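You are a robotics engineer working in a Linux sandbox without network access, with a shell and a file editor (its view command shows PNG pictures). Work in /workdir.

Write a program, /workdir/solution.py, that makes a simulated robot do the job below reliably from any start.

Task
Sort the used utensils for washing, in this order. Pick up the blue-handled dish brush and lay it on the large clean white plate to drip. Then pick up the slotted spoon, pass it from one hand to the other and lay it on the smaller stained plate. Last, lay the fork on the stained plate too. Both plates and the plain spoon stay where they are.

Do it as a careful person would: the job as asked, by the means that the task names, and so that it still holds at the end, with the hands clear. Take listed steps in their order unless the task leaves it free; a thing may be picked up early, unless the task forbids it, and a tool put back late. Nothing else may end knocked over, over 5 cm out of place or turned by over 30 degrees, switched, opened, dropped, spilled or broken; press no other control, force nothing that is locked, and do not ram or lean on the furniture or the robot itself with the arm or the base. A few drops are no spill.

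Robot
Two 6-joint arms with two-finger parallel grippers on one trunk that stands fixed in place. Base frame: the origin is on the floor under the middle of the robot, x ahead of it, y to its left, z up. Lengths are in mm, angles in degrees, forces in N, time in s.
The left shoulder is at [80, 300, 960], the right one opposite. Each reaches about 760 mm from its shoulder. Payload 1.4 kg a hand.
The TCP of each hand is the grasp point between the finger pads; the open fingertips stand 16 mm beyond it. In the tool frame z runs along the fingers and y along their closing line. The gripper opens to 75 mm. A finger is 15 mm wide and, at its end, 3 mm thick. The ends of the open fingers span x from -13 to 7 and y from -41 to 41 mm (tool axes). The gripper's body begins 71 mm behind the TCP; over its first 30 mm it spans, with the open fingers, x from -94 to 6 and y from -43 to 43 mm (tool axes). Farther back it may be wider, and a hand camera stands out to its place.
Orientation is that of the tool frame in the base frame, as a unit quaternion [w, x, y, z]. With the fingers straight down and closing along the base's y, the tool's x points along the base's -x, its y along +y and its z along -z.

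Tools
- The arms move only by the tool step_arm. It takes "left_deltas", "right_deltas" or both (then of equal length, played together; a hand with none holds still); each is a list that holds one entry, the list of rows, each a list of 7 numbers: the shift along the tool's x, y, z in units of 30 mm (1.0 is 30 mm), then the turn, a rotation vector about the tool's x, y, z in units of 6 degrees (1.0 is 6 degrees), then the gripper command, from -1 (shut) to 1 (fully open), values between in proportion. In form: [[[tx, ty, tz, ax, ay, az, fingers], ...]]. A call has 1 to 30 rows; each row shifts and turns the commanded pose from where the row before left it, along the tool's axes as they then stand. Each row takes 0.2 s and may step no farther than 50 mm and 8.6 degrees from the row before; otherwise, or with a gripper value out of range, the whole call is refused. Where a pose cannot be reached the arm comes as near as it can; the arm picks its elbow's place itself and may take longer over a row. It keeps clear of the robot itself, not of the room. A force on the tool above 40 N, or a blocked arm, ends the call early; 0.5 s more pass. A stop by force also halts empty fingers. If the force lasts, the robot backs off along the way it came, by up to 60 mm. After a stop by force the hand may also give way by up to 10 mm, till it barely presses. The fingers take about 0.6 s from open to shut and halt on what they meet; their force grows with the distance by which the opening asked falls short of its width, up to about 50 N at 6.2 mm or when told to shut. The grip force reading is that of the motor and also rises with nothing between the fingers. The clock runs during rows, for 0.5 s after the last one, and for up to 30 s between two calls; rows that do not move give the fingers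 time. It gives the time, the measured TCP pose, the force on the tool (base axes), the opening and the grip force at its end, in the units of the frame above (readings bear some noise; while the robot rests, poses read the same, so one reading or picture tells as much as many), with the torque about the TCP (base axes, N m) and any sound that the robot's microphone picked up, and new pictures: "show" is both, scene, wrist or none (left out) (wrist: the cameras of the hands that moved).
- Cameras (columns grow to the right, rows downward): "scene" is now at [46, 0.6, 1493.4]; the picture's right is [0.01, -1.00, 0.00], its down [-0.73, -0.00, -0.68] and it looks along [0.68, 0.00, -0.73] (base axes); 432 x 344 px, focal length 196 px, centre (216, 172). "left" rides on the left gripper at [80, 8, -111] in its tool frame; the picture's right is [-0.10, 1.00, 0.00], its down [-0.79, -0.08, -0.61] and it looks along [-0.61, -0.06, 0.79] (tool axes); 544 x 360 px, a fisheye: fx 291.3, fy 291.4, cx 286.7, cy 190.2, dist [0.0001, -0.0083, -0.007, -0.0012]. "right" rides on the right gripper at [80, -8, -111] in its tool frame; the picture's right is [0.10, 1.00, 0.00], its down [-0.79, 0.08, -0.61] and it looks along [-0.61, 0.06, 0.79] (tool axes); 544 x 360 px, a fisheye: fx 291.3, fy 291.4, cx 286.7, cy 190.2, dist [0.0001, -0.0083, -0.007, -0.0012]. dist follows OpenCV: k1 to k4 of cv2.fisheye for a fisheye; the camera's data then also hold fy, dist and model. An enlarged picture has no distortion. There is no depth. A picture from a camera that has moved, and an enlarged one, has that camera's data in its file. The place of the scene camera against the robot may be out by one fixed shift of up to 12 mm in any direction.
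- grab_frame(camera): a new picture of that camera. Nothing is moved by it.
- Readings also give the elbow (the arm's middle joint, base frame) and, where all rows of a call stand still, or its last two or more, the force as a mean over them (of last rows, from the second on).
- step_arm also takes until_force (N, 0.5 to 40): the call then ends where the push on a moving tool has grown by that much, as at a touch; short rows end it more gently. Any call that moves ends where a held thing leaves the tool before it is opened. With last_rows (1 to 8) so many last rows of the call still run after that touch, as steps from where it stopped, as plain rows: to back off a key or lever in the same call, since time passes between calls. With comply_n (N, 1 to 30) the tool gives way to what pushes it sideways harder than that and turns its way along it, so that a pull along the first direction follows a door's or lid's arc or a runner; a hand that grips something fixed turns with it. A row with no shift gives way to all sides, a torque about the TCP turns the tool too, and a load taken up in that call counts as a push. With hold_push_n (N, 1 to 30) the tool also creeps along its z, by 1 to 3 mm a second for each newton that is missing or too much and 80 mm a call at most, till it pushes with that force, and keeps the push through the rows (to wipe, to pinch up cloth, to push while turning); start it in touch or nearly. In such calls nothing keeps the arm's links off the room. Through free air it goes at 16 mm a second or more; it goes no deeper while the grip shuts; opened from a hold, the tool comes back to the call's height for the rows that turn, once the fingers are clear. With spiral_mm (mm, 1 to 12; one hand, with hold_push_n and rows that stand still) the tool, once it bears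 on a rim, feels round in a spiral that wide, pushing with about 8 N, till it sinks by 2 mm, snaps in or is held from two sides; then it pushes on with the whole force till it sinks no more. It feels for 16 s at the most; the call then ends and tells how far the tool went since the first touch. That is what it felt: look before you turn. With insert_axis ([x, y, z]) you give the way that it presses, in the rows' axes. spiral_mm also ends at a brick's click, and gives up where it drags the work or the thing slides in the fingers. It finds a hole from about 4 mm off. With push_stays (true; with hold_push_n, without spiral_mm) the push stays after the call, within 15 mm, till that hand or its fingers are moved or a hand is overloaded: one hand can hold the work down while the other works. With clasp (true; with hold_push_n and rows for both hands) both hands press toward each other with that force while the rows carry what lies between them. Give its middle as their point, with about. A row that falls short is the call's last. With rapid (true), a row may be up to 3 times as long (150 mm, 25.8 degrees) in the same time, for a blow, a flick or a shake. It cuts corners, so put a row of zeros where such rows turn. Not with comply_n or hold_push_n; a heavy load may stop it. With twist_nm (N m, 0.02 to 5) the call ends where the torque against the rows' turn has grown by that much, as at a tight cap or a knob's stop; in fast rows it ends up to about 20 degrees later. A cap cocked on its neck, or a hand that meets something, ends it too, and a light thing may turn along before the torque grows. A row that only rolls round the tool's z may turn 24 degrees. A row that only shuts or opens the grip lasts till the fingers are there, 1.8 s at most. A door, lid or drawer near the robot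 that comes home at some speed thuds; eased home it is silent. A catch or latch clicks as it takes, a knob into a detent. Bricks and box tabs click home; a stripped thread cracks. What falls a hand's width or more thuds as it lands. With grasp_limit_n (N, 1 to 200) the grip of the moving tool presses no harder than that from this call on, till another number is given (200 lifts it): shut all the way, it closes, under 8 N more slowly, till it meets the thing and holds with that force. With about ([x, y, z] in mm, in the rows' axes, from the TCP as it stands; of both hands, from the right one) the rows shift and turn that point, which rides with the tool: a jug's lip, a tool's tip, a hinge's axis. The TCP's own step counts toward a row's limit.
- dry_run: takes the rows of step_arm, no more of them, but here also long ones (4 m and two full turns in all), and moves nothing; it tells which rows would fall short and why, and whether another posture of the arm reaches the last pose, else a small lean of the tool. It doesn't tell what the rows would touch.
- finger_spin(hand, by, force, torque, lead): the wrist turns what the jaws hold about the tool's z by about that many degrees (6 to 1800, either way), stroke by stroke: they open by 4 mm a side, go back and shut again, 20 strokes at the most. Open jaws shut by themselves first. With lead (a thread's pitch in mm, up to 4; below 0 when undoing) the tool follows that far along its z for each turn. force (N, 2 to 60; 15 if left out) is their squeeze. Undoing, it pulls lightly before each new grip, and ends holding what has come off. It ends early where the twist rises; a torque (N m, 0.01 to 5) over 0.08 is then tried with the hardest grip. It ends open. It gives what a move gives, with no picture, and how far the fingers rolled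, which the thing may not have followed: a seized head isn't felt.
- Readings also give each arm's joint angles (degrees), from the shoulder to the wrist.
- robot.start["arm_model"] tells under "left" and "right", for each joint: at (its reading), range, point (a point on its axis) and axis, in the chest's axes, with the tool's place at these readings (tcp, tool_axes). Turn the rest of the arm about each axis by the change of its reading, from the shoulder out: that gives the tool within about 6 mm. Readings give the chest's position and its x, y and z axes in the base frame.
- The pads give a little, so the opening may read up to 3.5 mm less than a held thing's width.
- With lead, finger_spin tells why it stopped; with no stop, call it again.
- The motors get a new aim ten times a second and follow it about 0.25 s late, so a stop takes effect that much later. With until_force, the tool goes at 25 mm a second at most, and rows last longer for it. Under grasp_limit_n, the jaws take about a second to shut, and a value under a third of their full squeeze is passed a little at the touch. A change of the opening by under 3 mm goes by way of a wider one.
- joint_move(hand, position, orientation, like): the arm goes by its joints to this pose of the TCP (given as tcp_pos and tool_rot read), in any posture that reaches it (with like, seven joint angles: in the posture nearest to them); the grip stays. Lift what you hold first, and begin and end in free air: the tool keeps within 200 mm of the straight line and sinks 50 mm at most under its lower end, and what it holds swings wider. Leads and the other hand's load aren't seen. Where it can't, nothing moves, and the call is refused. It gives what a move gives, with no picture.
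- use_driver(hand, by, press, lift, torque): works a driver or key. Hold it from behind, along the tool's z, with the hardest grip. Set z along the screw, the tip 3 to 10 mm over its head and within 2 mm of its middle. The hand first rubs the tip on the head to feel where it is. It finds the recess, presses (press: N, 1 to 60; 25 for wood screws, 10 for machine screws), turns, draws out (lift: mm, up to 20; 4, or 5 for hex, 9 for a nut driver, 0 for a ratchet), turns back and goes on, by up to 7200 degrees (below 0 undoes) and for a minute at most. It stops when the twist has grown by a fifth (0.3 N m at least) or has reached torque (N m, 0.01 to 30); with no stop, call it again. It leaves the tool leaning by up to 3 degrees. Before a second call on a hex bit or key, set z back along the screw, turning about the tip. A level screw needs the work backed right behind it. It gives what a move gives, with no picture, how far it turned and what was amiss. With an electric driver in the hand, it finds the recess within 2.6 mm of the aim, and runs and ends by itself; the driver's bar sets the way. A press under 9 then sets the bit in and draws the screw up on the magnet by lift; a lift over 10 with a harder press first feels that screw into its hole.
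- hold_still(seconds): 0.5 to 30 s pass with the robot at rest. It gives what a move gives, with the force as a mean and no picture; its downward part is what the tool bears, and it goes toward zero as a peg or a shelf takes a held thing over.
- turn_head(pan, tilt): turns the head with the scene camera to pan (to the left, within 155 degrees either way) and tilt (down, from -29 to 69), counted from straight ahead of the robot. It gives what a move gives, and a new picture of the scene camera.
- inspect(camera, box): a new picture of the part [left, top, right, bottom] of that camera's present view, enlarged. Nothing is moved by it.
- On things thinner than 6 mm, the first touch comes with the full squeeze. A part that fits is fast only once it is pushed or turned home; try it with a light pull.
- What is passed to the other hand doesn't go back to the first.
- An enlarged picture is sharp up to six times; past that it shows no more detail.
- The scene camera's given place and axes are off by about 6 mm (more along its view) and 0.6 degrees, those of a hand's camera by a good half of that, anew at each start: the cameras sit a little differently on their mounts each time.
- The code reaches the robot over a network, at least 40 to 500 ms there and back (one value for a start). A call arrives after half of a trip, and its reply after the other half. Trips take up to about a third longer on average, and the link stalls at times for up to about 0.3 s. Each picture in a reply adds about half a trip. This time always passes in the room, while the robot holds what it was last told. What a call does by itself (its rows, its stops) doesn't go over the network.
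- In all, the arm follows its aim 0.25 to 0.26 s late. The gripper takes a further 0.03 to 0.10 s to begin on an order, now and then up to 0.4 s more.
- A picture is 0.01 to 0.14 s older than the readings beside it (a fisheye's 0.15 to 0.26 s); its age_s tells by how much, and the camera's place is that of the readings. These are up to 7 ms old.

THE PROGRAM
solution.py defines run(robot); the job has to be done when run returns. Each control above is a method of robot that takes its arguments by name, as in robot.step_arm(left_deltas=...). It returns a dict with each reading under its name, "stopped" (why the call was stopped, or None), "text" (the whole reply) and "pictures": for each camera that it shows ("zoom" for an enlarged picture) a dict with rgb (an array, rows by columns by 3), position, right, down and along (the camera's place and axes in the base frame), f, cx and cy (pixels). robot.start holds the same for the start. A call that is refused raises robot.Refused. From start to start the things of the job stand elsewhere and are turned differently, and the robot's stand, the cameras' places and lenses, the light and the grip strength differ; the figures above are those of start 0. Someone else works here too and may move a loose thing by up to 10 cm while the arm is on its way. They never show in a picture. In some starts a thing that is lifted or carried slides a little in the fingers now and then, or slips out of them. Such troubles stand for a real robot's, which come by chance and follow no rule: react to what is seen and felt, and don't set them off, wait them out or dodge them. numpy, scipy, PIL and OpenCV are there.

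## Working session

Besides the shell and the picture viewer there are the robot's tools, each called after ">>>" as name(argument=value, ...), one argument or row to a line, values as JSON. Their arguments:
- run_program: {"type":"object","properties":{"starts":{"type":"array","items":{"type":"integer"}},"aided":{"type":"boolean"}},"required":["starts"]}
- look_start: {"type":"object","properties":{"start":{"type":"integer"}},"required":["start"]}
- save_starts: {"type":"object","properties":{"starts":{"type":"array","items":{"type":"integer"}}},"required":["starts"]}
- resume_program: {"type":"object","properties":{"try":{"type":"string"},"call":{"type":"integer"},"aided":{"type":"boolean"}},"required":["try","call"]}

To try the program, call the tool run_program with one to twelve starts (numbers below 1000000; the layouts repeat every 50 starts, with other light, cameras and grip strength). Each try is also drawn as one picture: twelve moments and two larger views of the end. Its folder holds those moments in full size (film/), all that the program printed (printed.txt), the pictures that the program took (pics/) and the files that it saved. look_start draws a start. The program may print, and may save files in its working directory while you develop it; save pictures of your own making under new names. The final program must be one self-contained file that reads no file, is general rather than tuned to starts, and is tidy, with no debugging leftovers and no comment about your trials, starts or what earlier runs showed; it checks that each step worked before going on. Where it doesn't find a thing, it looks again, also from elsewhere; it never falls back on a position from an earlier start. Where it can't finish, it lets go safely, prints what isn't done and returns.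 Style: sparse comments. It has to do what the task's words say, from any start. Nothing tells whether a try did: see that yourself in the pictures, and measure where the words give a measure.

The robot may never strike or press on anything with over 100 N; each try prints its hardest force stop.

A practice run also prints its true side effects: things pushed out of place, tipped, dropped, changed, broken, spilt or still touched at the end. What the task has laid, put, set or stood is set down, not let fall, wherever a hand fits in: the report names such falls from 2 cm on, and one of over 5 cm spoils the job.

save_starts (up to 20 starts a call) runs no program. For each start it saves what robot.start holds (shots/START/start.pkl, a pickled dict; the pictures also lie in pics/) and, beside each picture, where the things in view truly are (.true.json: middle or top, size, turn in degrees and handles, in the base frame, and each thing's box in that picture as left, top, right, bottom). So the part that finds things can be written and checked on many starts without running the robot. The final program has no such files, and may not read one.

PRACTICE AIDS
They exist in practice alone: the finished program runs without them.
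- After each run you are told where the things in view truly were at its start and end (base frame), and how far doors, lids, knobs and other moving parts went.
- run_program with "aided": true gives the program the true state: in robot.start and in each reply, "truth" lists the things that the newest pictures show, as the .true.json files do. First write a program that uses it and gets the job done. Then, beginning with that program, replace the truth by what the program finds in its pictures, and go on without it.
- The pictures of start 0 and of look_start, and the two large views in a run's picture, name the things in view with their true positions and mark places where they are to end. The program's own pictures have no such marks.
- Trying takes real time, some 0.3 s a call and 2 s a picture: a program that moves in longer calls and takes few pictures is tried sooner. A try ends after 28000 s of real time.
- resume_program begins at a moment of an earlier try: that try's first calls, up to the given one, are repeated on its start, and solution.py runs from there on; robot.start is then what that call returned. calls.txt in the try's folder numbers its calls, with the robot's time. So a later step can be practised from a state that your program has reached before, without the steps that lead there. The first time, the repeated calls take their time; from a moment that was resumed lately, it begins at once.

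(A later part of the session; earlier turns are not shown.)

>>> run_program(
  starts=[51,59,83,2,8,13,20,31],
  aided=true,
)

```text
start 51: the program ran to its end; ended at 751 s after 373 calls; force stops 0; side effects: none; picture: runs/020_start51/film.png
truly, at the start (base frame, mm): dish brush middle [616.0, -130.0, 888.0], turned 0.0 degrees; dinner plate middle [555.0, -356.0, 880.0], turned -17.0 degrees; slotted spoon middle [636.0, -40.0, 878.0], turned 0.0 degrees; used plate middle [487.0, 211.0, 878.0], turned 79.0 degrees; fork middle [523.0, 461.0, 878.0], turned 134.0 degrees; top bench drawer unit drawer middle [568.0, 200.0, 744.0], slid to 0.0 (shut 0.0, open 475.0)
truly, at the end (base frame, mm): dish brush middle [554.0, -353.0, 897.0], turned -8.0 degrees; dinner plate middle [555.0, -356.0, 880.0], turned -17.0 degrees; slotted spoon middle [482.0, 196.0, 890.0], turned 163.0 degrees; used plate middle [488.0, 211.0, 878.0], turned 79.0 degrees; fork middle [495.0, 230.0, 887.0], turned 157.0 degrees
truly, parts that move: top bench drawer unit drawer slides from 0 (shut) to 475 (open) mm: 0 at the start, 0 to 0 on the way, 0 at the end; second bench drawer unit drawer slides from 0 (shut) to 475 (open) mm: 0 at the start, 0 to 0 on the way, 0 at the end; left bench cupboard door turns from 0 (shut) to 108 (open) degrees: 0 at the start, 0 to 0 on the way, 0 at the end; third bench drawer unit drawer slides from 0 (shut) to 475 (open) mm: 0 at the start, 0 to 0 on the way, 0 at the end; red stop button slides from 0 (shut) to 4 (open) mm: -0 at the start, -0 to -0 on the way, -0 at the end; green wash button slides from 0 (shut) to 4 (open) mm: -0 at the start, -0 to -0 on the way, -0 at the end; main switch turns from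 0 (shut) to 90 (open) degrees: 0 at the start, 0 to 0 on the way, 0 at the end; belt switch turns from 0 (shut) to 50 (open) degrees: 0 at the start, 0 to 0 on the way, 0 at the end
Starting over with the dish brush: injected
Starting over with the dish brush: injected
Starting over with the slotted spoon: injected
Starting over with the slotted spoon: injected
Starting over with the slotted spoon: injected
Starting over with the fork: injected
Starting over with the fork: injected

start 59: the program ran to its end; ended at 504 s after 314 calls; force stops 0; side effects: none; picture: runs/020_start59/film.png
truly, at the start (base frame, mm): dish brush middle [623.0, -130.0, 888.0], turned 0.0 degrees; dinner plate middle [520.0, -378.0, 880.0], turned -147.0 degrees; slotted spoon middle [643.0, -40.0, 878.0], turned 0.0 degrees; used plate middle [559.0, 131.0, 878.0], turned -2.0 degrees; fork middle [483.0, 388.0, 878.0], turned -104.0 degrees; top bench drawer unit drawer middle [568.0, 200.0, 744.0], slid to 0.0 (shut 0.0, open 475.0)
truly, at the end (base frame, mm): dish brush middle [520.0, -375.0, 908.0], turned -10.0 degrees; dinner plate middle [520.0, -378.0, 880.0], turned -147.0 degrees; slotted spoon middle [550.0, 116.0, 890.0], turned 158.0 degrees; used plate middle [561.0, 133.0, 878.0], turned -1.0 degrees; fork middle [572.0, 152.0, 888.0], turned 155.0 degrees
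truly, parts that move: top bench drawer unit drawer slides from 0 (shut) to 475 (open) mm: 0 at the start, 0 to 0 on the way, 0 at the end; second bench drawer unit drawer slides from 0 (shut) to 475 (open) mm: 0 at the start, 0 to 0 on the way, 0 at the end; red stop button slides from 0 (shut) to 4 (open) mm: -0 at the start, -0 to -0 on the way, -0 at the end; green wash button slides from 0 (shut) to 4 (open) mm: -0 at the start, -0 to -0 on the way, -0 at the end; belt switch turns from 0 (shut) to 50 (open) degrees: 0 at the start, 0 to 0 on the way, 0 at the end; third bench drawer unit drawer slides from 0 (shut) to 475 (open) mm: 0 at the start, 0 to 0 on the way, 0 at the end; main switch turns from 0 (shut) to 90 (open) degrees: 0 at the start, 0 to 0 on the way, 0 at the end
Starting over with the dish brush: injected
Starting over with the slotted spoon: injected
Starting over with the slotted spoon: injected
Starting over with the slotted spoon: injected
Starting over with the fork: the fork is not where it was seen
Starting over with the fork: injected
Starting over with the fork: injected

start 83: the program ran to its end; ended at 551 s after 326 calls; force stops 0; side effects: none; picture: runs/020_start83/film.png
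truly, at the start (base frame, mm): dish brush middle [515.0, -103.0, 888.0], turned 172.0 degrees; dinner plate middle [498.0, -417.0, 880.0], turned 141.0 degrees; slotted spoon middle [544.0, -8.0, 878.0], turned -175.0 degrees; used plate middle [456.0, 192.0, 878.0], turned 23.0 degrees; fork middle [464.0, 442.0, 878.0], turned 82.0 degrees; top bench drawer unit drawer middle [568.0, 200.0, 744.0], slid to 0.0 (shut 0.0, open 475.0)
truly, at the end (base frame, mm): dish brush middle [494.0, -417.0, 908.0], turned 166.0 degrees; dinner plate middle [498.0, -417.0, 880.0], turned 141.0 degrees; slotted spoon middle [448.0, 175.0, 890.0], turned -19.0 degrees; used plate middle [456.0, 193.0, 878.0], turned 28.0 degrees; fork middle [464.0, 209.0, 886.0], turned -15.0 degrees
truly, parts that move: top bench drawer unit drawer slides from 0 (shut) to 475 (open) mm: 0 at the start, 0 to 0 on the way, 0 at the end; second bench drawer unit drawer slides from 0 (shut) to 475 (open) mm: 0 at the start, 0 to 0 on the way, 0 at the end; left bench cupboard door turns from 0 (shut) to 108 (open) degrees: 0 at the start, 0 to 0 on the way, 0 at the end; third bench drawer unit drawer slides from 0 (shut) to 475 (open) mm: 0 at the start, 0 to 0 on the way, 0 at the end; red stop button slides from 0 (shut) to 4 (open) mm: -0 at the start, -0 to -0 on the way, -0 at the end; green wash button slides from 0 (shut) to 4 (open) mm: -0 at the start, -0 to -0 on the way, -0 at the end; belt switch turns from 0 (shut) to 50 (open) degrees: 0 at the start, 0 to 0 on the way, 0 at the end; main switch turns from 0 (shut) to 90 (open) degrees: 0 at the start, 0 to 0 on the way, 0 at the end
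Starting over with the dish brush: injected
Starting over with the dish brush: injected
Starting over with the slotted spoon: injected
Starting over with the slotted spoon: injected
Starting over with the slotted spoon: injected
Starting over with the fork: injected
Starting over with the fork: injected

start 2: the program ran to its end; ended at 799 s after 462 calls; force stops 0; side effects: fork was dropped, not set down; fork was let fall 6 cm into its place; picture: runs/020_start2/film.png
truly, at the start (base frame, mm): dish brush middle [626.0, -130.0, 888.0], turned 0.0 degrees; dinner plate middle [563.0, -374.0, 880.0], turned -48.0 degrees; slotted spoon middle [574.0, 27.0, 878.0], turned 167.0 degrees; used plate middle [540.0, 199.0, 878.0], turned 83.0 degrees; fork middle [507.0, 354.0, 878.0], turned -179.0 degrees; top bench drawer unit drawer middle [568.0, 200.0, 744.0], slid to 0.0 (shut 0.0, open 475.0)
truly, at the end (base frame, mm): dish brush middle [567.0, -374.0, 908.0], turned -10.0 degrees; dinner plate middle [563.0, -374.0, 880.0], turned -48.0 degrees; slotted spoon middle [543.0, 184.0, 889.0], turned -15.0 degrees; used plate middle [541.0, 197.0, 878.0], turned 84.0 degrees; fork middle [528.0, 318.0, 869.0], turned 164.0 degrees
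truly, parts that move: top bench drawer unit drawer slides from 0 (shut) to 475 (open) mm: 0 at the start, 0 to 0 on the way, 0 at the end; second bench drawer unit drawer slides from 0 (shut) to 475 (open) mm: 0 at the start, 0 to 0 on the way, 0 at the end; red stop button slides from 0 (shut) to 4 (open) mm: -0 at the start, -0 to -0 on the way, -0 at the end; green wash button slides from 0 (shut) to 4 (open) mm: -0 at the start, -0 to -0 on the way, -0 at the end; belt switch turns from 0 (shut) to 50 (open) degrees: 0 at the start, 0 to 0 on the way, 0 at the end; third bench drawer unit drawer slides from 0 (shut) to 475 (open) mm: 0 at the start, 0 to 0 on the way, 0 at the end; main switch turns from 0 (shut) to 90 (open) degrees: 0 at the start, 0 to 0 on the way, 0 at the end
Starting over with the dish brush: injected
Starting over with the dish brush: injected
Starting over with the slotted spoon: injected
Starting over with the slotted spoon: injected
Starting over with the fork: injected
Starting over with the fork: the fork is not where it was seen
Starting over with the fork: the fork is not where it was seen
Starting over with the fork: the fork is not where it was seen
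Starting over with the fork: the fork is not where it was seen
Starting over with the fork: the fork is not where it was seen
Starting over with the fork: the fork is not where it was seen
Starting over with the fork: the fork is not where it was seen
Starting over with the fork: the fork is not where it was seen
Starting over with the fork: the fork is not where it was seen
Starting over with the fork: the fork is not where it was seen
Starting over with the fork: the fork is not where it was seen
Not done: laying the fork on the stained plate

start 8: the program ran to its end; ended at 515 s after 324 calls; force stops 0; side effects: none; picture: runs/020_start8/film.png
truly, at the start (base frame, mm): dish brush middle [584.0, -167.0, 888.0], turned 171.0 degrees; dinner plate middle [609.0, -429.0, 880.0], turned 141.0 degrees; slotted spoon middle [606.0, -57.0, 878.0], turned 166.0 degrees; used plate middle [538.0, 131.0, 878.0], turned 93.0 degrees; fork middle [496.0, 327.0, 878.0], turned -61.0 degrees; left bench cupboard door middle [469.0, -333.0, 491.0], turned to 0.0 degrees (shut 0.0, open 108.0); top bench drawer unit drawer middle [668.0, 100.0, 744.0], slid to 0.0 (shut 0.0, open 475.0)
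truly, at the end (base frame, mm): dish brush middle [604.0, -430.0, 908.0], turned 164.0 degrees; dinner plate middle [609.0, -429.0, 880.0], turned 141.0 degrees; slotted spoon middle [536.0, 114.0, 890.0], turned -20.0 degrees; used plate middle [538.0, 130.0, 878.0], turned 94.0 degrees; fork middle [551.0, 156.0, 887.0], turned -15.0 degrees
truly, parts that move: left bench cupboard door turns from 0 (shut) to 108 (open) degrees: 0 at the start, 0 to 0 on the way, 0 at the end; top bench drawer unit drawer slides from 0 (shut) to 475 (open) mm: 0 at the start, 0 to 0 on the way, 0 at the end; second bench drawer unit drawer slides from 0 (shut) to 475 (open) mm: 0 at the start, 0 to 0 on the way, 0 at the end; third bench drawer unit drawer slides from 0 (shut) to 475 (open) mm: 0 at the start, 0 to 0 on the way, 0 at the end
Starting over with the dish brush: injected
Starting over with the dish brush: injected
Starting over with the slotted spoon: injected
Starting over with the slotted spoon: injected
Starting over with the slotted spoon: injected
Starting over with the fork: injected
Starting over with the fork: injected

start 13: the program ran to its end; ended at 571 s after 365 calls; force stops 0; side effects: none; picture: runs/020_start13/film.png
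truly, at the start (base frame, mm): dish brush middle [637.0, -161.0, 888.0], turned -156.0 degrees; dinner plate middle [493.0, -402.0, 880.0], turned 99.0 degrees; slotted spoon middle [526.0, 3.0, 878.0], turned -3.0 degrees; used plate middle [478.0, 173.0, 878.0], turned 75.0 degrees; fork middle [512.0, 394.0, 878.0], turned -59.0 degrees; top bench drawer unit drawer middle [618.0, 150.0, 744.0], slid to 0.0 (shut 0.0, open 475.0); left bench cupboard door middle [419.0, -283.0, 491.0], turned to 0.0 degrees (shut 0.0, open 108.0); second bench drawer unit drawer middle [618.0, 150.0, 609.0], slid to 0.0 (shut 0.0, open 475.0)
truly, at the end (base frame, mm): dish brush middle [486.0, -399.0, 908.0], turned 165.0 degrees; dinner plate middle [493.0, -402.0, 880.0], turned 98.0 degrees; slotted spoon middle [477.0, 157.0, 890.0], turned 165.0 degrees; used plate middle [482.0, 177.0, 878.0], turned 77.0 degrees; fork middle [492.0, 196.0, 886.0], turned -16.0 degrees
truly, parts that move: top bench drawer unit drawer slides from 0 (shut) to 475 (open) mm: 0 at the start, 0 to 0 on the way, 0 at the end; left bench cupboard door turns from 0 (shut) to 108 (open) degrees: 0 at the start, 0 to 0 on the way, 0 at the end; second bench drawer unit drawer slides from 0 (shut) to 475 (open) mm: 0 at the start, 0 to 0 on the way, 0 at the end; third bench drawer unit drawer slides from 0 (shut) to 475 (open) mm: 0 at the start, 0 to 0 on the way, 0 at the end
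Starting over with the dish brush: the dish brush is not where it was seen
Starting over with the dish brush: injected
Starting over with the dish brush: injected
Starting over with the slotted spoon: injected
Starting over with the slotted spoon: injected
Starting over with the slotted spoon: injected
Starting over with the fork: injected
Starting over with the fork: injected

start 20: the program ran to its end; ended at 366 s after 218 calls; force stops 0; side effects: dinner plate was pushed out of place; dish brush was let fall 3 cm into its place; picture: runs/020_start20/film.png
truly, at the start (base frame, mm): dish brush middle [533.0, -97.0, 888.0], turned -169.0 degrees; dinner plate middle [601.0, -403.0, 880.0], turned 103.0 degrees; slotted spoon middle [516.0, 42.0, 878.0], turned 11.0 degrees; used plate middle [592.0, 231.0, 878.0], turned -16.0 degrees; fork middle [496.0, 405.0, 878.0], turned 16.0 degrees; top bench drawer unit drawer middle [618.0, 250.0, 744.0], slid to 0.0 (shut 0.0, open 475.0); second bench drawer unit drawer middle [618.0, 250.0, 609.0], slid to 0.0 (shut 0.0, open 475.0); left bench cupboard door middle [419.0, -183.0, 491.0], turned to 0.0 degrees (shut 0.0, open 108.0); right bench cupboard door middle [419.0, -467.0, 491.0], turned to 0.0 degrees (shut 0.0, open 108.0)
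truly, at the end (base frame, mm): dish brush middle [641.0, -287.0, 881.0], turned -131.0 degrees; dinner plate middle [700.0, -502.0, 880.0], turned 89.0 degrees; slotted spoon middle [516.0, 42.0, 878.0], turned 11.0 degrees; used plate middle [592.0, 231.0, 878.0], turned -16.0 degrees; fork middle [496.0, 405.0, 878.0], turned 16.0 degrees
truly, parts that move: top bench drawer unit drawer slides from 0 (shut) to 475 (open) mm: 0 at the start, 0 to 0 on the way, 0 at the end; second bench drawer unit drawer slides from 0 (shut) to 475 (open) mm: 0 at the start, 0 to 0 on the way, 0 at the end; left bench cupboard door turns from 0 (shut) to 108 (open) degrees: 0 at the start, 0 to 0 on the way, 0 at the end; right bench cupboard door turns from 0 (shut) to 108 (open) degrees: 0 at the start, 0 to 0 on the way, 0 at the end; red stop button slides from 0 (shut) to 4 (open) mm: -0 at the start, -0 to -0 on the way, -0 at the end; green wash button slides from 0 (shut) to 4 (open) mm: -0 at the start, -0 to -0 on the way, -0 at the end; belt switch turns from 0 (shut) to 50 (open) degrees: 0 at the start, 0 to 0 on the way, 0 at the end
Starting over with the dish brush: injected
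Starting over with the dish brush: stopped in row 9 (right hand): the held thing left the tool; the commanded pose is now the measured one
Starting over with the dish brush: the dish brush is not where it was seen
Starting over with the dish brush: the dish brush is not where it was seen
Starting over with the dish brush: the dish brush is not where it was seen
Starting over with the dish brush: the dish brush is not where it was seen
Starting over with the dish brush: the dish brush is not where it was seen
Starting over with the dish brush: the dish brush is not where it was seen
Starting over with the dish brush: the dish brush is not where it was seen
Starting over with the dish brush: the dish brush is not where it was seen
Starting over with the dish brush: the dish brush is not where it was seen
Starting over with the dish brush: the dish brush is not where it was seen
Not done: laying the dish brush on the large plate
Not done: passing the slotted spoon and laying it on the stained plate
Not done: laying the fork on the stained plate

start 31: the program ran to its end; ended at 691 s after 424 calls; force stops 0; side effects: fork was dropped, not set down; fork was let fall 7 cm into its place; picture: runs/020_start31/film.png
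truly, at the start (base frame, mm): dish brush middle [574.0, -211.0, 888.0], turned 155.0 degrees; dinner plate middle [470.0, -472.0, 880.0], turned -170.0 degrees; slotted spoon middle [528.0, -89.0, 878.0], turned 178.0 degrees; used plate middle [446.0, 117.0, 878.0], turned -2.0 degrees; fork middle [471.0, 430.0, 878.0], turned 24.0 degrees; top bench drawer unit drawer middle [568.0, 200.0, 744.0], slid to 0.0 (shut 0.0, open 475.0)
truly, at the end (base frame, mm): dish brush middle [461.0, -467.0, 908.0], turned 159.0 degrees; dinner plate middle [470.0, -472.0, 880.0], turned -170.0 degrees; slotted spoon middle [441.0, 98.0, 890.0], turned -24.0 degrees; used plate middle [446.0, 115.0, 878.0], turned 0.0 degrees; fork middle [478.0, 209.0, 876.0], turned -22.0 degrees
truly, parts that move: top bench drawer unit drawer slides from 0 (shut) to 475 (open) mm: 0 at the start, 0 to 0 on the way, 0 at the end; second bench drawer unit drawer slides from 0 (shut) to 475 (open) mm: 0 at the start, 0 to 0 on the way, 0 at the end; left bench cupboard door turns from 0 (shut) to 108 (open) degrees: 0 at the start, 0 to 0 on the way, 0 at the end; right bench cupboard door turns from 0 (shut) to 108 (open) degrees: 0 at the start, 0 to 0 on the way, 0 at the end; third bench drawer unit drawer slides from 0 (shut) to 475 (open) mm: 0 at the start, 0 to 0 on the way, 0 at the end
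Starting over with the dish brush: injected
Starting over with the dish brush: injected
Starting over with the dish brush: the right hand does not hold the dish brush
Starting over with the slotted spoon: injected
Starting over with the slotted spoon: injected
Starting over with the slotted spoon: injected
Starting over with the fork: injected
Starting over with the fork: the fork is out of reach
Starting over with the fork: the fork is out of reach
Starting over with the fork: the fork is out of reach
Starting over with the fork: the fork is out of reach
Starting over with the fork: the fork is out of reach
Starting over with the fork: the fork is out of reach
Starting over with the fork: the fork is out of reach
Starting over with the fork: the fork is out of reach
Starting over with the fork: the fork is out of reach
Starting over with the fork: the fork is out of reach
Starting over with the fork: the fork is out of reach
Not done: laying the fork on the stained plate
```

```bash
cd /workdir; ls; ls dev; wc -l src/*.py; cat dev/build.sh
```

```text
dev
pics
runs
shots
solution.py
src
start0
base.py
build.sh
cal.py
calls.py
clean_v1.py
desc.py
droop.py
ed.py
events.py
fing.py
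fit0.py
fit1.py
fit2.py
fits.py
fol.py
k0.py
kin.py
lag.py
lg.py
lifts.py
m0.png
m1.py
m12.png
m24.png
m36.png
mc.py
mc2.py
mont.py
mount.py
obs.pkl
ov.py
p1.py
replay.py
rims.py
shape0.py
shape1.py
shape2.py
slides.py
sol_019.py
sol_020.py
src_v1
src_v2
sum.py
t_drop.py
t_full.py
t_grip.py
t_old.py
t_survey.py
tab.py
tail_common.py
v.png
v1.png
v_0left.png
v_0right.png
v_1left.png
v_1right.png
v_2left.png
v_2right.png
views0.pkl
  219 src/a_geom.py
  323 src/b_vision.py
  193 src/c_robot.py
  220 src/d_world.py
  187 src/e_plan.py
  276 src/f_task.py
 1418 total
cd /workdir
if [ -n "$1" ]; then cat src/[a-z]_*.py dev/tail_common.py dev/$1.py > solution.py
else cat src/[a-z]_*.py | grep -v '^ *log(' > solution.py; fi
python3 -c "import ast;ast.parse(open('solution.py').read())"
```

```bash
cd /workdir; cat src/f_task.py
```

```text
# ---------------------------------------------------------------- the job

TRIES = 12
# Yaw, lean and height over the counter of the hands while they look at the plates.
SURVEY = ((0, 20, 135), (45, 25, 110), (-40, 20, 110), (80, 35, 130))
STEPS = {BRUSH: "laying the dish brush on the large plate",
         SPOON: "passing the slotted spoon and laying it on the stained plate",
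         FORK: "laying the fork on the stained plate"}


def drawn_back(hand, back, up=0):
    """The hand's pose raised, and drawn back toward its camera's side."""
    behind = np.cross(hand[:3, 1], [0, 0, -1.0])
    return shift(*(back * behind / norm(behind) + [0, 0, up])) @ hand


class Job:
    def __init__(self, robot):
        self.body = Body(robot)
        self.world = World(self.body)
        self.planner = Planner(self.world)
        self.calibration = self.body.calibration
        self.troubles = (Setback, robot.Refused)
        self.held = None
        self.passed_to = None
        self.laid = set()

    def find_plates(self):
        for pan in (0, 15, -15):
            self.body.turn_head(pan, HEAD_TILT)
            if all(self.world.find_plate(plate) for plate in PLATES):
                return
        raise Setback("the plates are not to be seen")

    def survey(self, looks):
        """Calibrates each arm on the plate before it; true if its views agree with one another."""
        plates = {self.world.side_of(plate): plate for plate in PLATES}
        fingers_seen, misfits = set(), []
        for look in looks:
            self.body.move({side: self.planner.looking(side, plate, *look)
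                            for side, plate in plates.items()})
            for side, plate in plates.items():
                if side not in fingers_seen and self.world.see_fingers(side):
                    fingers_seen.add(side)
                if not self.world.see_plate(plate, side):
                    misfits.append(side)
                    self.world.follow_plate(plate)
        for side in SIDES:
            self.world.orient(side)
        log("survey", fingers_seen, misfits, self.calibration.counter)
        return all(misfits.count(side) < 2 for side in SIDES)

    def prepare(self):
        uncalibrated = self.calibration.save()
        self.body.park(*SIDES)
        for first in range(len(SURVEY)):
            self.calibration.restore(uncalibrated)
            self.find_plates()
            agreed = False
            with suppress(*self.troubles):
                agreed = self.survey(SURVEY[first:] + SURVEY[:first])
            self.body.park(*SIDES)
            if agreed:
                return

    def check_hold(self, grip):
        log("hold", grip.side, self.body.width(grip.side), grip.width)
        if not 1.5 < self.body.width(grip.side) < grip.width + 14:
            raise Setback(f"the {grip.side} hand does not hold the {grip.thing.name}")

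    def carry(self, grip):
        self.check_hold(grip)
        self.held = grip
        self.body.load[grip.side] = apply(inverse(grip.hand), grip.thing.hull)

    def release(self, side, by):
        self.body.load[side] = NO_LOAD
        self.body.fingers(side, min(self.body.width(side) + by, 75))

    def withdraw(self, side):
        hand = self.body.hand(side)
        for back, up in ((0, 25), (70, 55)):
            self.body.move({side: self.body.raised(side, drawn_back(hand, back), up)}, 15)
        self.body.park(side)

    def let_go(self):
        """Sets down whatever a hand still holds, and takes both hands out of the way."""
        body, grip, self.held = self.body, self.held, None
        if grip:
            self.world.poses[grip.thing] = body.hand(grip.side) @ inverse(grip.hand)
        for side in SIDES:
            if len(body.load[side]) and body.width(side) > 1.5:
                body.lower(side, self.world.headroom(body.underside(side)).min(), 8, 2.5)
            if body.opening[side] == 0:
                self.release(side, 20)
            if body.command[side][2, 3] < self.calibration.counter + 150:
                self.withdraw(side)

    def choose(self, thing, to_pass, limit):
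        """The hand that is to pick the thing up and its way of taking, or None."""
        layer = self.world.side_of(TARGET[thing])
        sides = (OTHER[layer], layer) if to_pass else (layer, OTHER[layer])
        for side in [self.passed_to] if thing is SPOON and not to_pass else sides:
            way = self.planner.choose(thing, side, to_pass, limit)
            if way is not None:
                return side, way
        return None

    def reach_down(self, thing, side, hand):
        """Brings the open fingers about the thing; where it lies flat, till they touch down.

        A plate is touched only in its well, since a push on its rim would tip it.
        """
        body = self.body
        body.settle(side, hand, axes=(1, 1, 0))
        fingers = apply(hand, hand_points(body.opening[side]))
        gaps = self.world.headroom(fingers, RIM_MARGIN)
        level = fingers[gaps.argmin(), 2] - gaps.min() - self.calibration.counter
        if gaps.min() > 2 or level > 13:
            body.move({side: hand}, 6)
            body.settle(side, hand, 2.5)
            return
        touched = body.lower(side, body.hand(side)[2, 3] - hand[2, 3], 11, 5)
        log("touch", touched, (body.hand(side) - hand)[:3, 3])
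        if body.hand(side)[2, 3] > hand[2, 3] + 9:
            raise Setback(f"the fingers were held up over the {thing.name}")
        if touched and level < 1:
            self.calibration.feel_counter(side, body.reading(side), body.width(side))

    def pick(self, thing, side, way):
        body, planner = self.body, self.planner
        planner.tried[thing, way[0]] += 1
        body.opening[side] = planner.opening_for(thing, way)
        body.move({side: body.raised(side, drawn_back(planner.hand_for(thing, way), 30), 55)})
        self.world.orient(side)
        self.world.follow(thing, side, 100, 30, tolerance=30)
        body.move({side: shift(z=16) @ planner.hand_for(thing, way)}, 12)
        self.world.follow(thing, side, 40, 10, tolerance=20)
        self.reach_down(thing, side, planner.hand_for(thing, way))
        grip = planner.grip_of(thing, side, way)
        body.fingers(side, 0)
        self.carry(grip)
        body.rise(side, CARRY[thing], 10)
        self.check_hold(grip)
        return grip

    def review(self, grip):
        """Looks how the thing sits in the hand now; gives that grip and how far it has shifted."""
        thing, hand = grip.thing, self.body.hand(grip.side)
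        self.check_hold(grip)
        expected = hand @ inverse(grip.hand)
        view = self.body.close_up("scene", apply(expected, thing.hull), 0.2)
        pose = self.world.in_air(thing, expected, view, grip.point, (12, 4, 3, 3, 10, 2))
        station = apply(inverse(pose) @ expected, grip.point)[0, 0]
        grip = Grip(grip.side, thing, station, inverse(pose) @ hand)
        self.carry(grip)
        return grip, norm(apply(pose - expected, thing.hull)).max()

    def hand_over(self, given):
        body, giver, taker = self.body, given.side, OTHER[given.side]
        for _ in range(3):
            cost, spoon, taken = self.planner.passing(given)
            log("passing", cost, spoon[:3, 3], heading(spoon))
            if cost > TOO_DEAR:
                raise Setback("the other hand can't take it as it is held")
            body.move({giver: spoon @ given.hand}, 20)
            self.world.orient(giver)
            body.settle(giver, spoon @ given.hand, 4)
            given, shifted = self.review(given)
            if shifted < 12:
                break
        spoon = body.hand(giver) @ inverse(given.hand)
        body.opening[taker] = taken.width + 34
        body.move({taker: body.raised(taker, drawn_back(spoon @ taken.hand, 80), 55)})
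        self.world.orient(taker)
        for back, up in ((25, 35), (0, 16)):
            body.move({taker: drawn_back(spoon @ taken.hand, back, up)}, 15)
            spoon = self.world.in_air(SPOON, spoon, body.frame(taker), taken.point,
                                      (6, 6, 5, 2, 3, 2))
        self.check_hold(given)
        body.move({taker: spoon @ taken.hand}, 6)
        body.settle(taker, spoon @ taken.hand)
        log('taker off', (body.hand(taker) - spoon @ taken.hand)[:3, 3])
        body.fingers(taker, 0)
        self.carry(taken)
        self.release(giver, 26)
        self.check_hold(taken)
        self.passed_to = taker
        self.withdraw(giver)
        return self.review(taken)[0]

    def lay(self, grip):
        body, side, thing, plate = self.body, grip.side, grip.thing, TARGET[grip.thing]
        for _ in range(4):
            cost, hand, pose = self.planner.laying(grip)
            log("laying", cost, pose[:3, 3], heading(pose))
            if cost > TOO_DEAR:
                raise Setback(f"the {plate.name} is out of reach")
            clear = self.calibration.counter + CARRY[thing] - apply(pose, thing.hull)[:, 2].min()
            body.move({side: body.raised(side, hand, clear)}, 20)
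            moved = self.world.follow_plate(plate, side)
            self.world.orient(side)
            grip, shifted = self.review(grip)
            if not moved and shifted < 15:
                break
        _, hand, pose = self.planner.laying(grip, heading(pose))
        body.move({side: shift(z=12) @ hand}, 8)
        body.settle(side, hand, 3, axes=(1, 1, 0))
        self.check_hold(grip)
        body.lower(side, body.hand(side)[2, 3] - hand[2, 3], 7, 1.5)
        log("lay touch", (body.hand(side) - hand)[:3, 3])
        self.release(side, 14)
        self.held = None
        self.world.poses[thing] = pose
        self.laid.add(thing)
        body.park(side)

    def sort(self, thing):
        """Brings the thing to its plate, starting over after each setback; true once it's there.

        What has slipped onto the plate is laid anew, unless it is awkward to get at.
        """
        plate, upset, retakes = TARGET[thing], False, 0
        for _ in range(TRIES):
            try:
                if upset:
                    self.let_go()
                self.world.follow_plate(plate)
                self.world.find(thing, upset)
                upset = False
                to_pass = thing is SPOON and not self.passed_to
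                off = np.inf if to_pass else self.world.off_centre(thing, plate)
                if off < 0.5 and thing in self.laid:
                    return True
                choice = self.choose(thing, to_pass, EASY if off < 0.45 else TOO_DEAR)
                retakes += off < 0.7
                if off < 0.7 and (not choice or retakes > 4):
                    print(f"The {thing.name} has slipped onto the {plate.name} and is left there.")
                    self.laid.add(thing)
                    return True
                self.laid.discard(thing)
                if not choice:
                    raise Setback(f"the {thing.name} is out of reach")
                grip = self.pick(thing, *choice)
                self.lay(self.hand_over(grip) if to_pass else grip)
            except self.troubles as trouble:
                print(f"Starting over with the {thing.name}: {trouble}")
                log(f"SETBACK {thing.name}: {trouble}")
                upset = True
        self.laid.discard(thing)
        return False

    def work(self):
        """Does the steps in order, then goes through them again to see that they still hold."""
        self.prepare()
        for thing in STEPS:
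            with suppress(Setback):
                self.world.find(thing)
        for thing in [*STEPS] * 2:
            if not self.sort(thing):
                return


def run(robot):
    job = Job(robot)
    try:
        job.work()
    except job.troubles as trouble:
        print(trouble)
    with suppress(*job.troubles):
        job.let_go()
    for thing, step in STEPS.items():
        if thing not in job.laid:
            print("Not done:", step)
```

```bash
cd /workdir; cat src/d_world.py; cat src/c_robot.py
```

```text
# ---------------------------------------------------------------- what lies where

WORK_X, WORK_Y = (290, 770), (-640, 610)
STRIPS = ((-640, -200), (-380, 60), (-140, 300), (170, 610))
HEAD_TILT = 50
GLIMPSED, FOUND, SURE = 0.3, 0.42, 0.6
NEAR = 115
NO_FIT = (0.0, None)


def best_of(fits):
    return max(fits, key=lambda fit: fit[0])


class World:
    def __init__(self, body):
        self.body, self.calibration = body, body.calibration
        self.poses = {}

    def ground(self, xy, margin=0):
        """The greatest height of counter or plates within the margin of each place."""
        heights = [plate.height(norm(xy - self.calibration.centre(plate)), margin)
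                   for plate in PLATES]
        return self.calibration.counter + np.max(heights, 0)

    def headroom(self, points, margin=0):
        return points[..., 2] - self.ground(points[..., :2], margin)

    def resting(self, thing, places):
        """Poses of the thing at rest on counter or plates, for rows of x, y, yaw and roll."""
        flat = shift(places[:, 0], places[:, 1]) @ turn("z", places[:, 2])
        rolled = turn("x", places[:, 3])
        hull = apply(flat @ rolled, thing.hull)
        gap = (self.ground(hull[..., :2]) - hull[..., 2]).astype(np.float32)
        arm = np.float32(thing.hull[:, 0] - thing.balance)
        low, high = np.full(len(gap), -0.3, np.float32), np.full(len(gap), 0.3, np.float32)
        for _ in range(8):
            slope = (low + high) / 2
            lifted = gap - slope[:, None] * arm
            ahead = arm[lifted.argmax(1)] > 0
            low, high = np.where(ahead, slope, low), np.where(ahead, high, slope)
        z = lifted.max(1) - slope * thing.balance
        return shift(z=z) @ flat @ turn("y", -np.degrees(np.arctan(slope))) @ rolled

    def region(self, x_range, y_range):
        return grid(x_range, y_range, [self.calibration.counter + 10])

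    def find_plate(self, plate, x_range=WORK_X, y_range=WORK_Y):
        """Searches a part of the counter for a rim of the plate's size; true if one is found."""
        view = self.body.close_up("scene", self.region(x_range, y_range), 0)
        if view is None:
            return False
        rim = self.calibration.rim(plate) - [*self.calibration.centre(plate), 0]
        centres = grid(np.arange(*x_range, 4), np.arange(*y_range, 4), [0])
        loops = view.pixels(centres[:, None] + rim[::2])
        distance = max(2, 4 * view.scale(centres.mean(0) + rim[0]))
        votes = np.clip(view.falls(view.china, loops, outward(loops), distance) / 20, -1, 1).sum(1)
        saved = self.calibration.save()
        for _ in range(3):
            centre = centres[votes.argmax()]
            self.calibration.reset(plate, centre[:2])
            if self.see_plate(plate):
                return True
            votes[norm(centres - centre) < 25] = -np.inf
        self.calibration.restore(saved)
        return False

    def see_plate(self, plate, camera="scene"):
        view = self.body.close_up(camera, self.calibration.rim(plate))
        reading = self.body.camera_reading(camera)
        return view is not None and self.calibration.see_rims(view, reading, [plate])

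    def follow_plate(self, plate, *sides):
        """Looks at the plate again; true if it has been moved, with what lies on it."""
        if any(self.see_plate(plate, camera) for camera in ("scene", *sides)):
            return False
        before = self.calibration.centre(plate)
        around = before[:, None] + np.array([-1, 1]) * (plate.radius + 70)
        if not (self.find_plate(plate, *around) or self.find_plate(plate)):
            raise Setback(f"the {plate.name} is not to be seen")
        way = self.calibration.centre(plate) - before
        log("plate refound", plate.name, way)
        for thing, pose in self.poses.items():
            if norm(pose[:2, 3] - before) < plate.radius:
                self.poses[thing] = shift(*way) @ pose
        return norm(way) > 6

    def side_of(self, plate):
        leftmost = max(PLATES, key=lambda other: self.calibration.centre(other)[1])
        return "left" if plate is leftmost else "right"

    def see_fingers(self, side):
        """Corrects the place of the hand's camera by the open fingers."""
        tips = apply(self.body.hand(side), grid([-14, 8], [-48, 48], [-12, 16]))
        view = self.body.close_up(side, tips)
        view.hidden[:] = 0
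        return self.calibration.see_fingers(view, self.body.width(side))

    def orient(self, side):
        """Corrects the arm's calibration by the rims that its camera sees."""
        view = self.body.frame(side)
        plates = [plate for plate in PLATES
                  if view.lookup(view.pixels(self.calibration.rim(plate)))[2].sum() > 14]
        if plates:
            self.calibration.see_rims(view, self.body.reading(side), plates)

    def scan(self, thing, view, spots, yaws, rolls):
        """The best fit of the thing at rest near any of the spots, as score and pose."""
        def score(places, slack, count):
            odd = 0.002 * abs(places[:, 3:] - thing.rolls).min(1) + 0.03 * (abs(places[:, 3]) > 40)
            return match(thing, self.resting(thing, places), view, slack, count) - odd

        for other, pose in self.poses.items():
            if other is not thing:
                for part in np.array_split(other.hull.reshape(4, -1, 3), 8, axis=1):
                    view.hide(apply(pose, part.reshape(-1, 3)))
        height, half_width = thing.at(0)[:2]
        middle = np.c_[spots, self.ground(spots) + height]
        v, u, seen = view.lookup(view.pixels(middle))
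        slack = max(2, round((half_width + 3) * view.scale(middle.mean(0))))
        busy = view.edges(thing.blue, slack).max(0)[v, u] > 0.35
        spots = spots[np.where(seen, busy, view.hidden_weight < 1)]
        if not len(spots):
            return NO_FIT
        turns = grid(yaws, rolls)
        seeds = np.c_[np.repeat(spots, len(turns), 0), np.tile(turns, (len(spots), 1))]
        place, value = climb(score, seeds, np.array([3, 3, 2.5, 4 * (len(rolls) > 1)]))
        return value, self.resting(thing, place[None])[0]

    def scan_near(self, thing, view, pose, reach, twist):
        steps = np.arange(-reach, reach + 1, 5)
        yaws = heading(pose) + np.arange(-twist, twist + 1, 5)
        return self.scan(thing, view, pose[:2, 3] + grid(steps, steps), yaws, [rolling(pose)])

    def confirm(self, thing, pose, reach=15, twist=10):
        """Fits the thing in a close-up from the head, near the pose."""
        around = apply(pose, thing.hull)[:, None] + grid([-reach, reach], [-reach, reach], [0])
        view = self.body.close_up("scene", around.reshape(-1, 3))
        if view is None:
            return NO_FIT
        view.hidden_weight = 1
        return self.scan_near(thing, view, pose, reach, twist)

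    def search(self, thing, rolls, x_range, y_range, border=0):
        """The best fit of the thing, turned any way, with its middle in that part of the counter."""
        wider = np.array([-border, border])
        view = self.body.close_up("scene", self.region(x_range + wider, y_range + wider), 0)
        if view is None:
            return NO_FIT
        view.hidden_weight = 1
        spots = grid(np.arange(*x_range, 6), np.arange(*y_range, 6))
        value, pose = self.scan(thing, view, spots, np.arange(0, 360, 6), rolls)
        if value < FOUND - 0.1:
            return NO_FIT
        closer, pose = self.confirm(thing, pose)
        return (value + closer) / 2, pose

    def search_all(self, thing, rolls):
        return best_of(self.search(thing, rolls, WORK_X, strip) for strip in STRIPS)

    def find(self, thing, upset=False):
        """Looks where the thing was last, near there, everywhere, and with the head turned.

        After an upset it may lie on its side or back. A fit far from its last place counts less.
        """
        fit, last = NO_FIT, self.poses.get(thing)
        rolls = thing.rolls if upset else (0,)
        if last is not None and not upset:
            fit = self.confirm(thing, last)
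        if last is not None and fit[0] < SURE:
            around = last[:2, 3, None] + [-NEAR, NEAR]
            fit = best_of([fit, self.search(thing, rolls, *around, thing.ends[1])])
        if fit[0] < SURE:
            value, pose = self.search_all(thing, rolls)
            fit = best_of([fit, (value - 0.15 * (last is not None), pose)])
        for pan in (20, -20):
            if fit[0] < FOUND:
                self.body.turn_head(pan, HEAD_TILT + 5)
                fit = self.search_all(thing, thing.rolls)
                self.body.turn_head(0, HEAD_TILT)
        log("find", thing.name, fit[0], fit[1] is not None and rolling(fit[1]))
        if fit[0] < FOUND:
            raise Setback(f"the {thing.name} is not to be seen")
        self.poses[thing] = fit[1]

    def follow(self, thing, side, reach, twist, tolerance):
        """Fits the thing in the hand's view, where it has to be about as it was thought."""
        before = self.poses[thing]
        value, pose = self.scan_near(thing, self.body.frame(side), before, reach, twist)
        log("follow", thing.name, value, pose is not None and (pose - before)[:3, 3], pose is not None and heading(pose) - heading(before))
        if value < GLIMPSED or norm(apply(pose - before, thing.hull)).max() > tolerance:
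            raise Setback(f"the {thing.name} is not where it was seen")
        self.poses[thing] = pose

    def off_centre(self, thing, plate):
        """How far the thing lies from the plate's middle, as a share of the radius."""
        middle = apply(self.poses[thing], thing.spine(thing.balance))[0, :2]
        log("lies_on", thing.name, norm(middle - self.calibration.centre(plate)))
        return norm(middle - self.calibration.centre(plate)) / plate.radius

    def in_air(self, thing, pose, view, pivot, spread):
        """The pose of a held thing: the one expected, unless the view shows it at one nearby.

        spread tells how far it may be off, in three shifts and three turns about the pivot.
        """
        def poses(p):
            return (pose @ shift(*(pivot + p[:, :3]).T) @ turn("z", p[:, 5]) @ turn("y", p[:, 4])
                    @ turn("x", p[:, 3]) @ shift(*-pivot))

        def score(p, slack, count):
            return match(thing, poses(p), view, slack, count) - 0.006 * ((p / spread) ** 2).sum(1)

        if view is None:
            return pose
        seeds = np.random.default_rng(0).normal(size=(8000, 6)) * spread * 1.3
        best, value = climb(score, seeds, np.minimum(spread, 3))
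        log("in_air", thing.name, value, best)
        return poses(best[None])[0] if value > FOUND else pose


# ---------------------------------------------------------------- moving and looking

class Setback(Exception):
    """A step did not work out; the thing has to be looked for again."""


PARKED = np.array([-65, 0, 85, 80, 90, 0.0])
NO_LOAD = np.zeros((0, 3))
BALL = grid([-1, 0, 1], [-1, 0, 1], [-1, 0, 1])
BALL = BALL / np.maximum(norm(BALL), 1)[:, None]


class Body:
    """The robot, with moves and pictures in calibrated coordinates."""

    def __init__(self, robot):
        self.robot, self.state = robot, robot.start
        self.calibration = Calibration()
        self.command = {side: self.reading(side) for side in SIDES}
        self.opening = {side: 75.0 for side in SIDES}
        self.load = {side: NO_LOAD for side in SIDES}
        self.lens = dict(robot.start["pictures"])

    def reading(self, side):
        w, x, y, z = self.state[side + "_tool_rot"]
        T = shift(*self.state[side + "_tcp_pos"])
        T[:3, :3] = Rotation.from_quat([x, y, z, w]).as_matrix()
        return T

    def hand(self, side):
        return self.calibration.hand(side, self.reading(side))

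    def width(self, side):
        return self.state[side + "_width"]

    def margin(self, side, poses):
        return joint_margin(self.calibration.aim(side, poses))

    def play(self, paths, rest=2):
        """Plays the commanded poses of one or both hands, then rests for some rows."""
        count = max(len(path) for path in paths.values()) + rest
        poses = {side: [*path, *[path[-1]] * (count - len(path))] for side, path in paths.items()}
        for first in range(0, count, 30):
            arguments = {}
            for side, path in poses.items():
                part = np.array([self.command[side], *path[first:first + 30]])
                steps = inverse(part[:-1]) @ part[1:]
                fingers = np.full(len(steps), np.clip(self.opening[side] / 37.5 - 1, -1, 1))
                rows = np.c_[steps[:, :3, 3] / 30, rotvec(steps) / 6, fingers]
                arguments[side + "_deltas"] = [rows.tolist()]
            self.state = self.robot.step_arm(**arguments)
            for side, path in poses.items():
                self.calibration.moved(side, self.reading(side))
                short = self.state["stopped"] or side + " hand out of reach" in self.state["text"]
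                self.command[side] = self.reading(side) if short else path[:first + 30][-1]
            if self.state["stopped"]:
                raise Setback(self.state["stopped"])

    def route(self, side, goal, pace):
        """Commanded poses from here to the goal joints; the shoulder lifts a long way to an arc."""
        points = np.vstack([hand_points(20), self.load[side]])
        for count in range(2, 100):
            angles = np.linspace(joints(side, self.command[side]), goal, count)
            path = forward(side, angles)
            for _ in range(2):
                trace = apply(path, points)
                low, travel = trace[..., 2].min(1), norm((trace[-1] - trace[0])[:, :2]).max()
                arc = np.clip(travel / 5 - 10, 0, 18) * np.sin(np.linspace(0, np.pi, count))
                dip = np.maximum(np.linspace(low[0], low[-1], count) + arc - low, 0)
                angles[:, 1] -= np.degrees(dip / norm(path[:, :2, 3] - shoulder(side)[:2]))
                path = forward(side, angles)
            steps = inverse(path[:-1]) @ path[1:]
            if norm(steps[:, :3, 3]).max() <= pace and norm(rotvec(steps)).max() <= pace / 5:
                break
        return path[1:]

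    def move(self, goals, pace=30):
        self.play({side: self.route(side, self.calibration.aim(side, goal), pace)
                   for side, goal in goals.items()})

    def push(self, side, offset, pace=10, rest=2):
        """Shifts the commanded pose by an offset in the base frame."""
        count = int(norm(offset) / pace) + 1
        parts = np.outer(offset, np.arange(1, count + 1) / count)
        self.play({side: shift(*parts) @ self.command[side]}, rest)

    def settle(self, side, goal, tolerance=2.5, axes=(1, 1, 1)):
        """Works against the joints' friction till the hand is at the goal."""
        for _ in range(5):
            error = (goal - self.hand(side))[:3, 3] * axes
            if norm(error) < tolerance:
                return
            self.push(side, error * min(0.8, 5 / norm(error)))

    def lower(self, side, gap, beyond, force):
        """Feels down for a touch expected gap mm below; true if the hand was held up.

        Friction alone can hold a joint for some steps, so a halt counts only with a force.
        """
        expected = self.reading(side)[2, 3] - gap
        if gap > 8:
            self.push(side, np.array([0, 0, 6 - gap]), pace=6, rest=1)
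        heights = [self.reading(side)[2, 3]]
        while heights[-1] > expected - beyond and len(heights) < 20:
            self.push(side, np.array([0, 0, -3.5]), rest=1)
            heights.append(self.reading(side)[2, 3])
            needed = min(force + max(heights[-1] - expected, 0) / 1.5, 7.5)
            steps = 2 if self.state[side + "_ft_force"][2] > needed else 6
            if len(heights) > steps and heights[-1 - steps] - heights[-1] < 3:
                return True
        return False

    def fingers(self, side, opening):
        self.opening[side] = opening
        self.play({side: [self.command[side]]}, rest=4)

    def raised(self, side, pose, rise):
        """The pose that much higher, drawn in where the reach demands it."""
        inward = shoulder(side)[:2] - pose[:2, 3]
        back = np.arange(0, 120, 3.0)
        goals = shift(*np.outer(inward / norm(inward), back), rise) @ pose
        return goals[np.argmax(np.minimum(self.margin(side, goals), 1.5) - 1e-3 * back)]

    def underside(self, side):
        return apply(self.hand(side), np.vstack([hand_points(self.width(side)), self.load[side]]))

    def rise(self, side, height, pace):
        """Lifts the hand till nothing of it or its load is lower than that over the counter."""
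        def missing():
            return self.calibration.counter + height - self.underside(side)[:, 2].min()

        if missing() > 3:
            self.move({side: self.raised(side, self.hand(side), missing())}, pace)
        if missing() > 6:
            self.push(side, np.array([0, 0, min(missing(), 10)]))

    def park(self, *sides):
        for side in sides:
            self.rise(side, 70, 20)
        self.play({side: self.route(side, PARKED, 38) for side in sides})

    def turn_head(self, pan, tilt):
        self.state = self.robot.turn_head(pan=pan, tilt=tilt)
        self.lens["scene"] = self.state["pictures"]["scene"]

    def camera_reading(self, camera):
        if camera in SIDES:
            return self.reading(camera)
        lens = self.lens["scene"]
        T = shift(*lens["position"])
        T[:3, :3] = np.c_[lens["right"], lens["down"], lens["along"]]
        return T

    def hide_hand(self, view, side):
        hand, half = self.hand(side), self.width(side) / 2
        finger = hand_points(2 * half)[:len(FINGER)]
        for sign, part in product((1, -1), (finger[:7], finger[5:])):
            points = np.vstack([part, part * [1, 0, 1] + [0, half, 0]]) * [1, sign, 1]
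            view.hide(apply(hand, (points[:, None] + 3 * BALL).reshape(-1, 3)))
        view.hide(apply(hand, grid([-98, 10], [-50, 50], [-60, -101])))

    def hide_arm(self, view, side):
        hand = self.hand(side)
        palm, foot, camera = apply(hand, np.array([[-44, 0, -90], [-44, 0, -111], [80, 0, -111]]))
        chain = [T[:3, 3] for T in links(side, joints(side, hand))[:4]] + [palm]
        for a, b, radius in [*zip(chain, chain[1:], (55, 55, 65, 42)), (foot, camera, 22)]:
            view.hide(np.vstack([a + radius * BALL, b + radius * BALL]))

    def view(self, camera, picture):
        view = View(camera, picture, self.calibration.camera(camera, self.camera_reading(camera)))
        for side in SIDES:
            self.hide_hand(view, side)
            if side != camera:
                self.hide_arm(view, side)
        return view

    def frame(self, camera):
        return self.view(camera, self.robot.grab_frame(camera=camera)["pictures"][camera])

    def close_up(self, camera, points, border=0.12):
        """An enlarged view of the points, or None where the camera doesn't face them."""
        lens = self.lens[camera]
        size = np.array(lens["rgb"].shape[1::-1])
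        pose = self.calibration.camera(camera, self.camera_reading(camera))
        uv = project(lens, apply(inverse(pose), points))
        extra = border * np.ptp(uv, axis=0).max() + 2
        low, high = np.clip(uv.min(0) - extra, 0, size), np.clip(uv.max(0) + extra, 0, size)
        if (high - low).min() < 12:
            return None
        box = [int(b) for b in (*low, *high)]
        return self.view(camera, self.robot.inspect(camera=camera, box=box)["pictures"]["zoom"])
```

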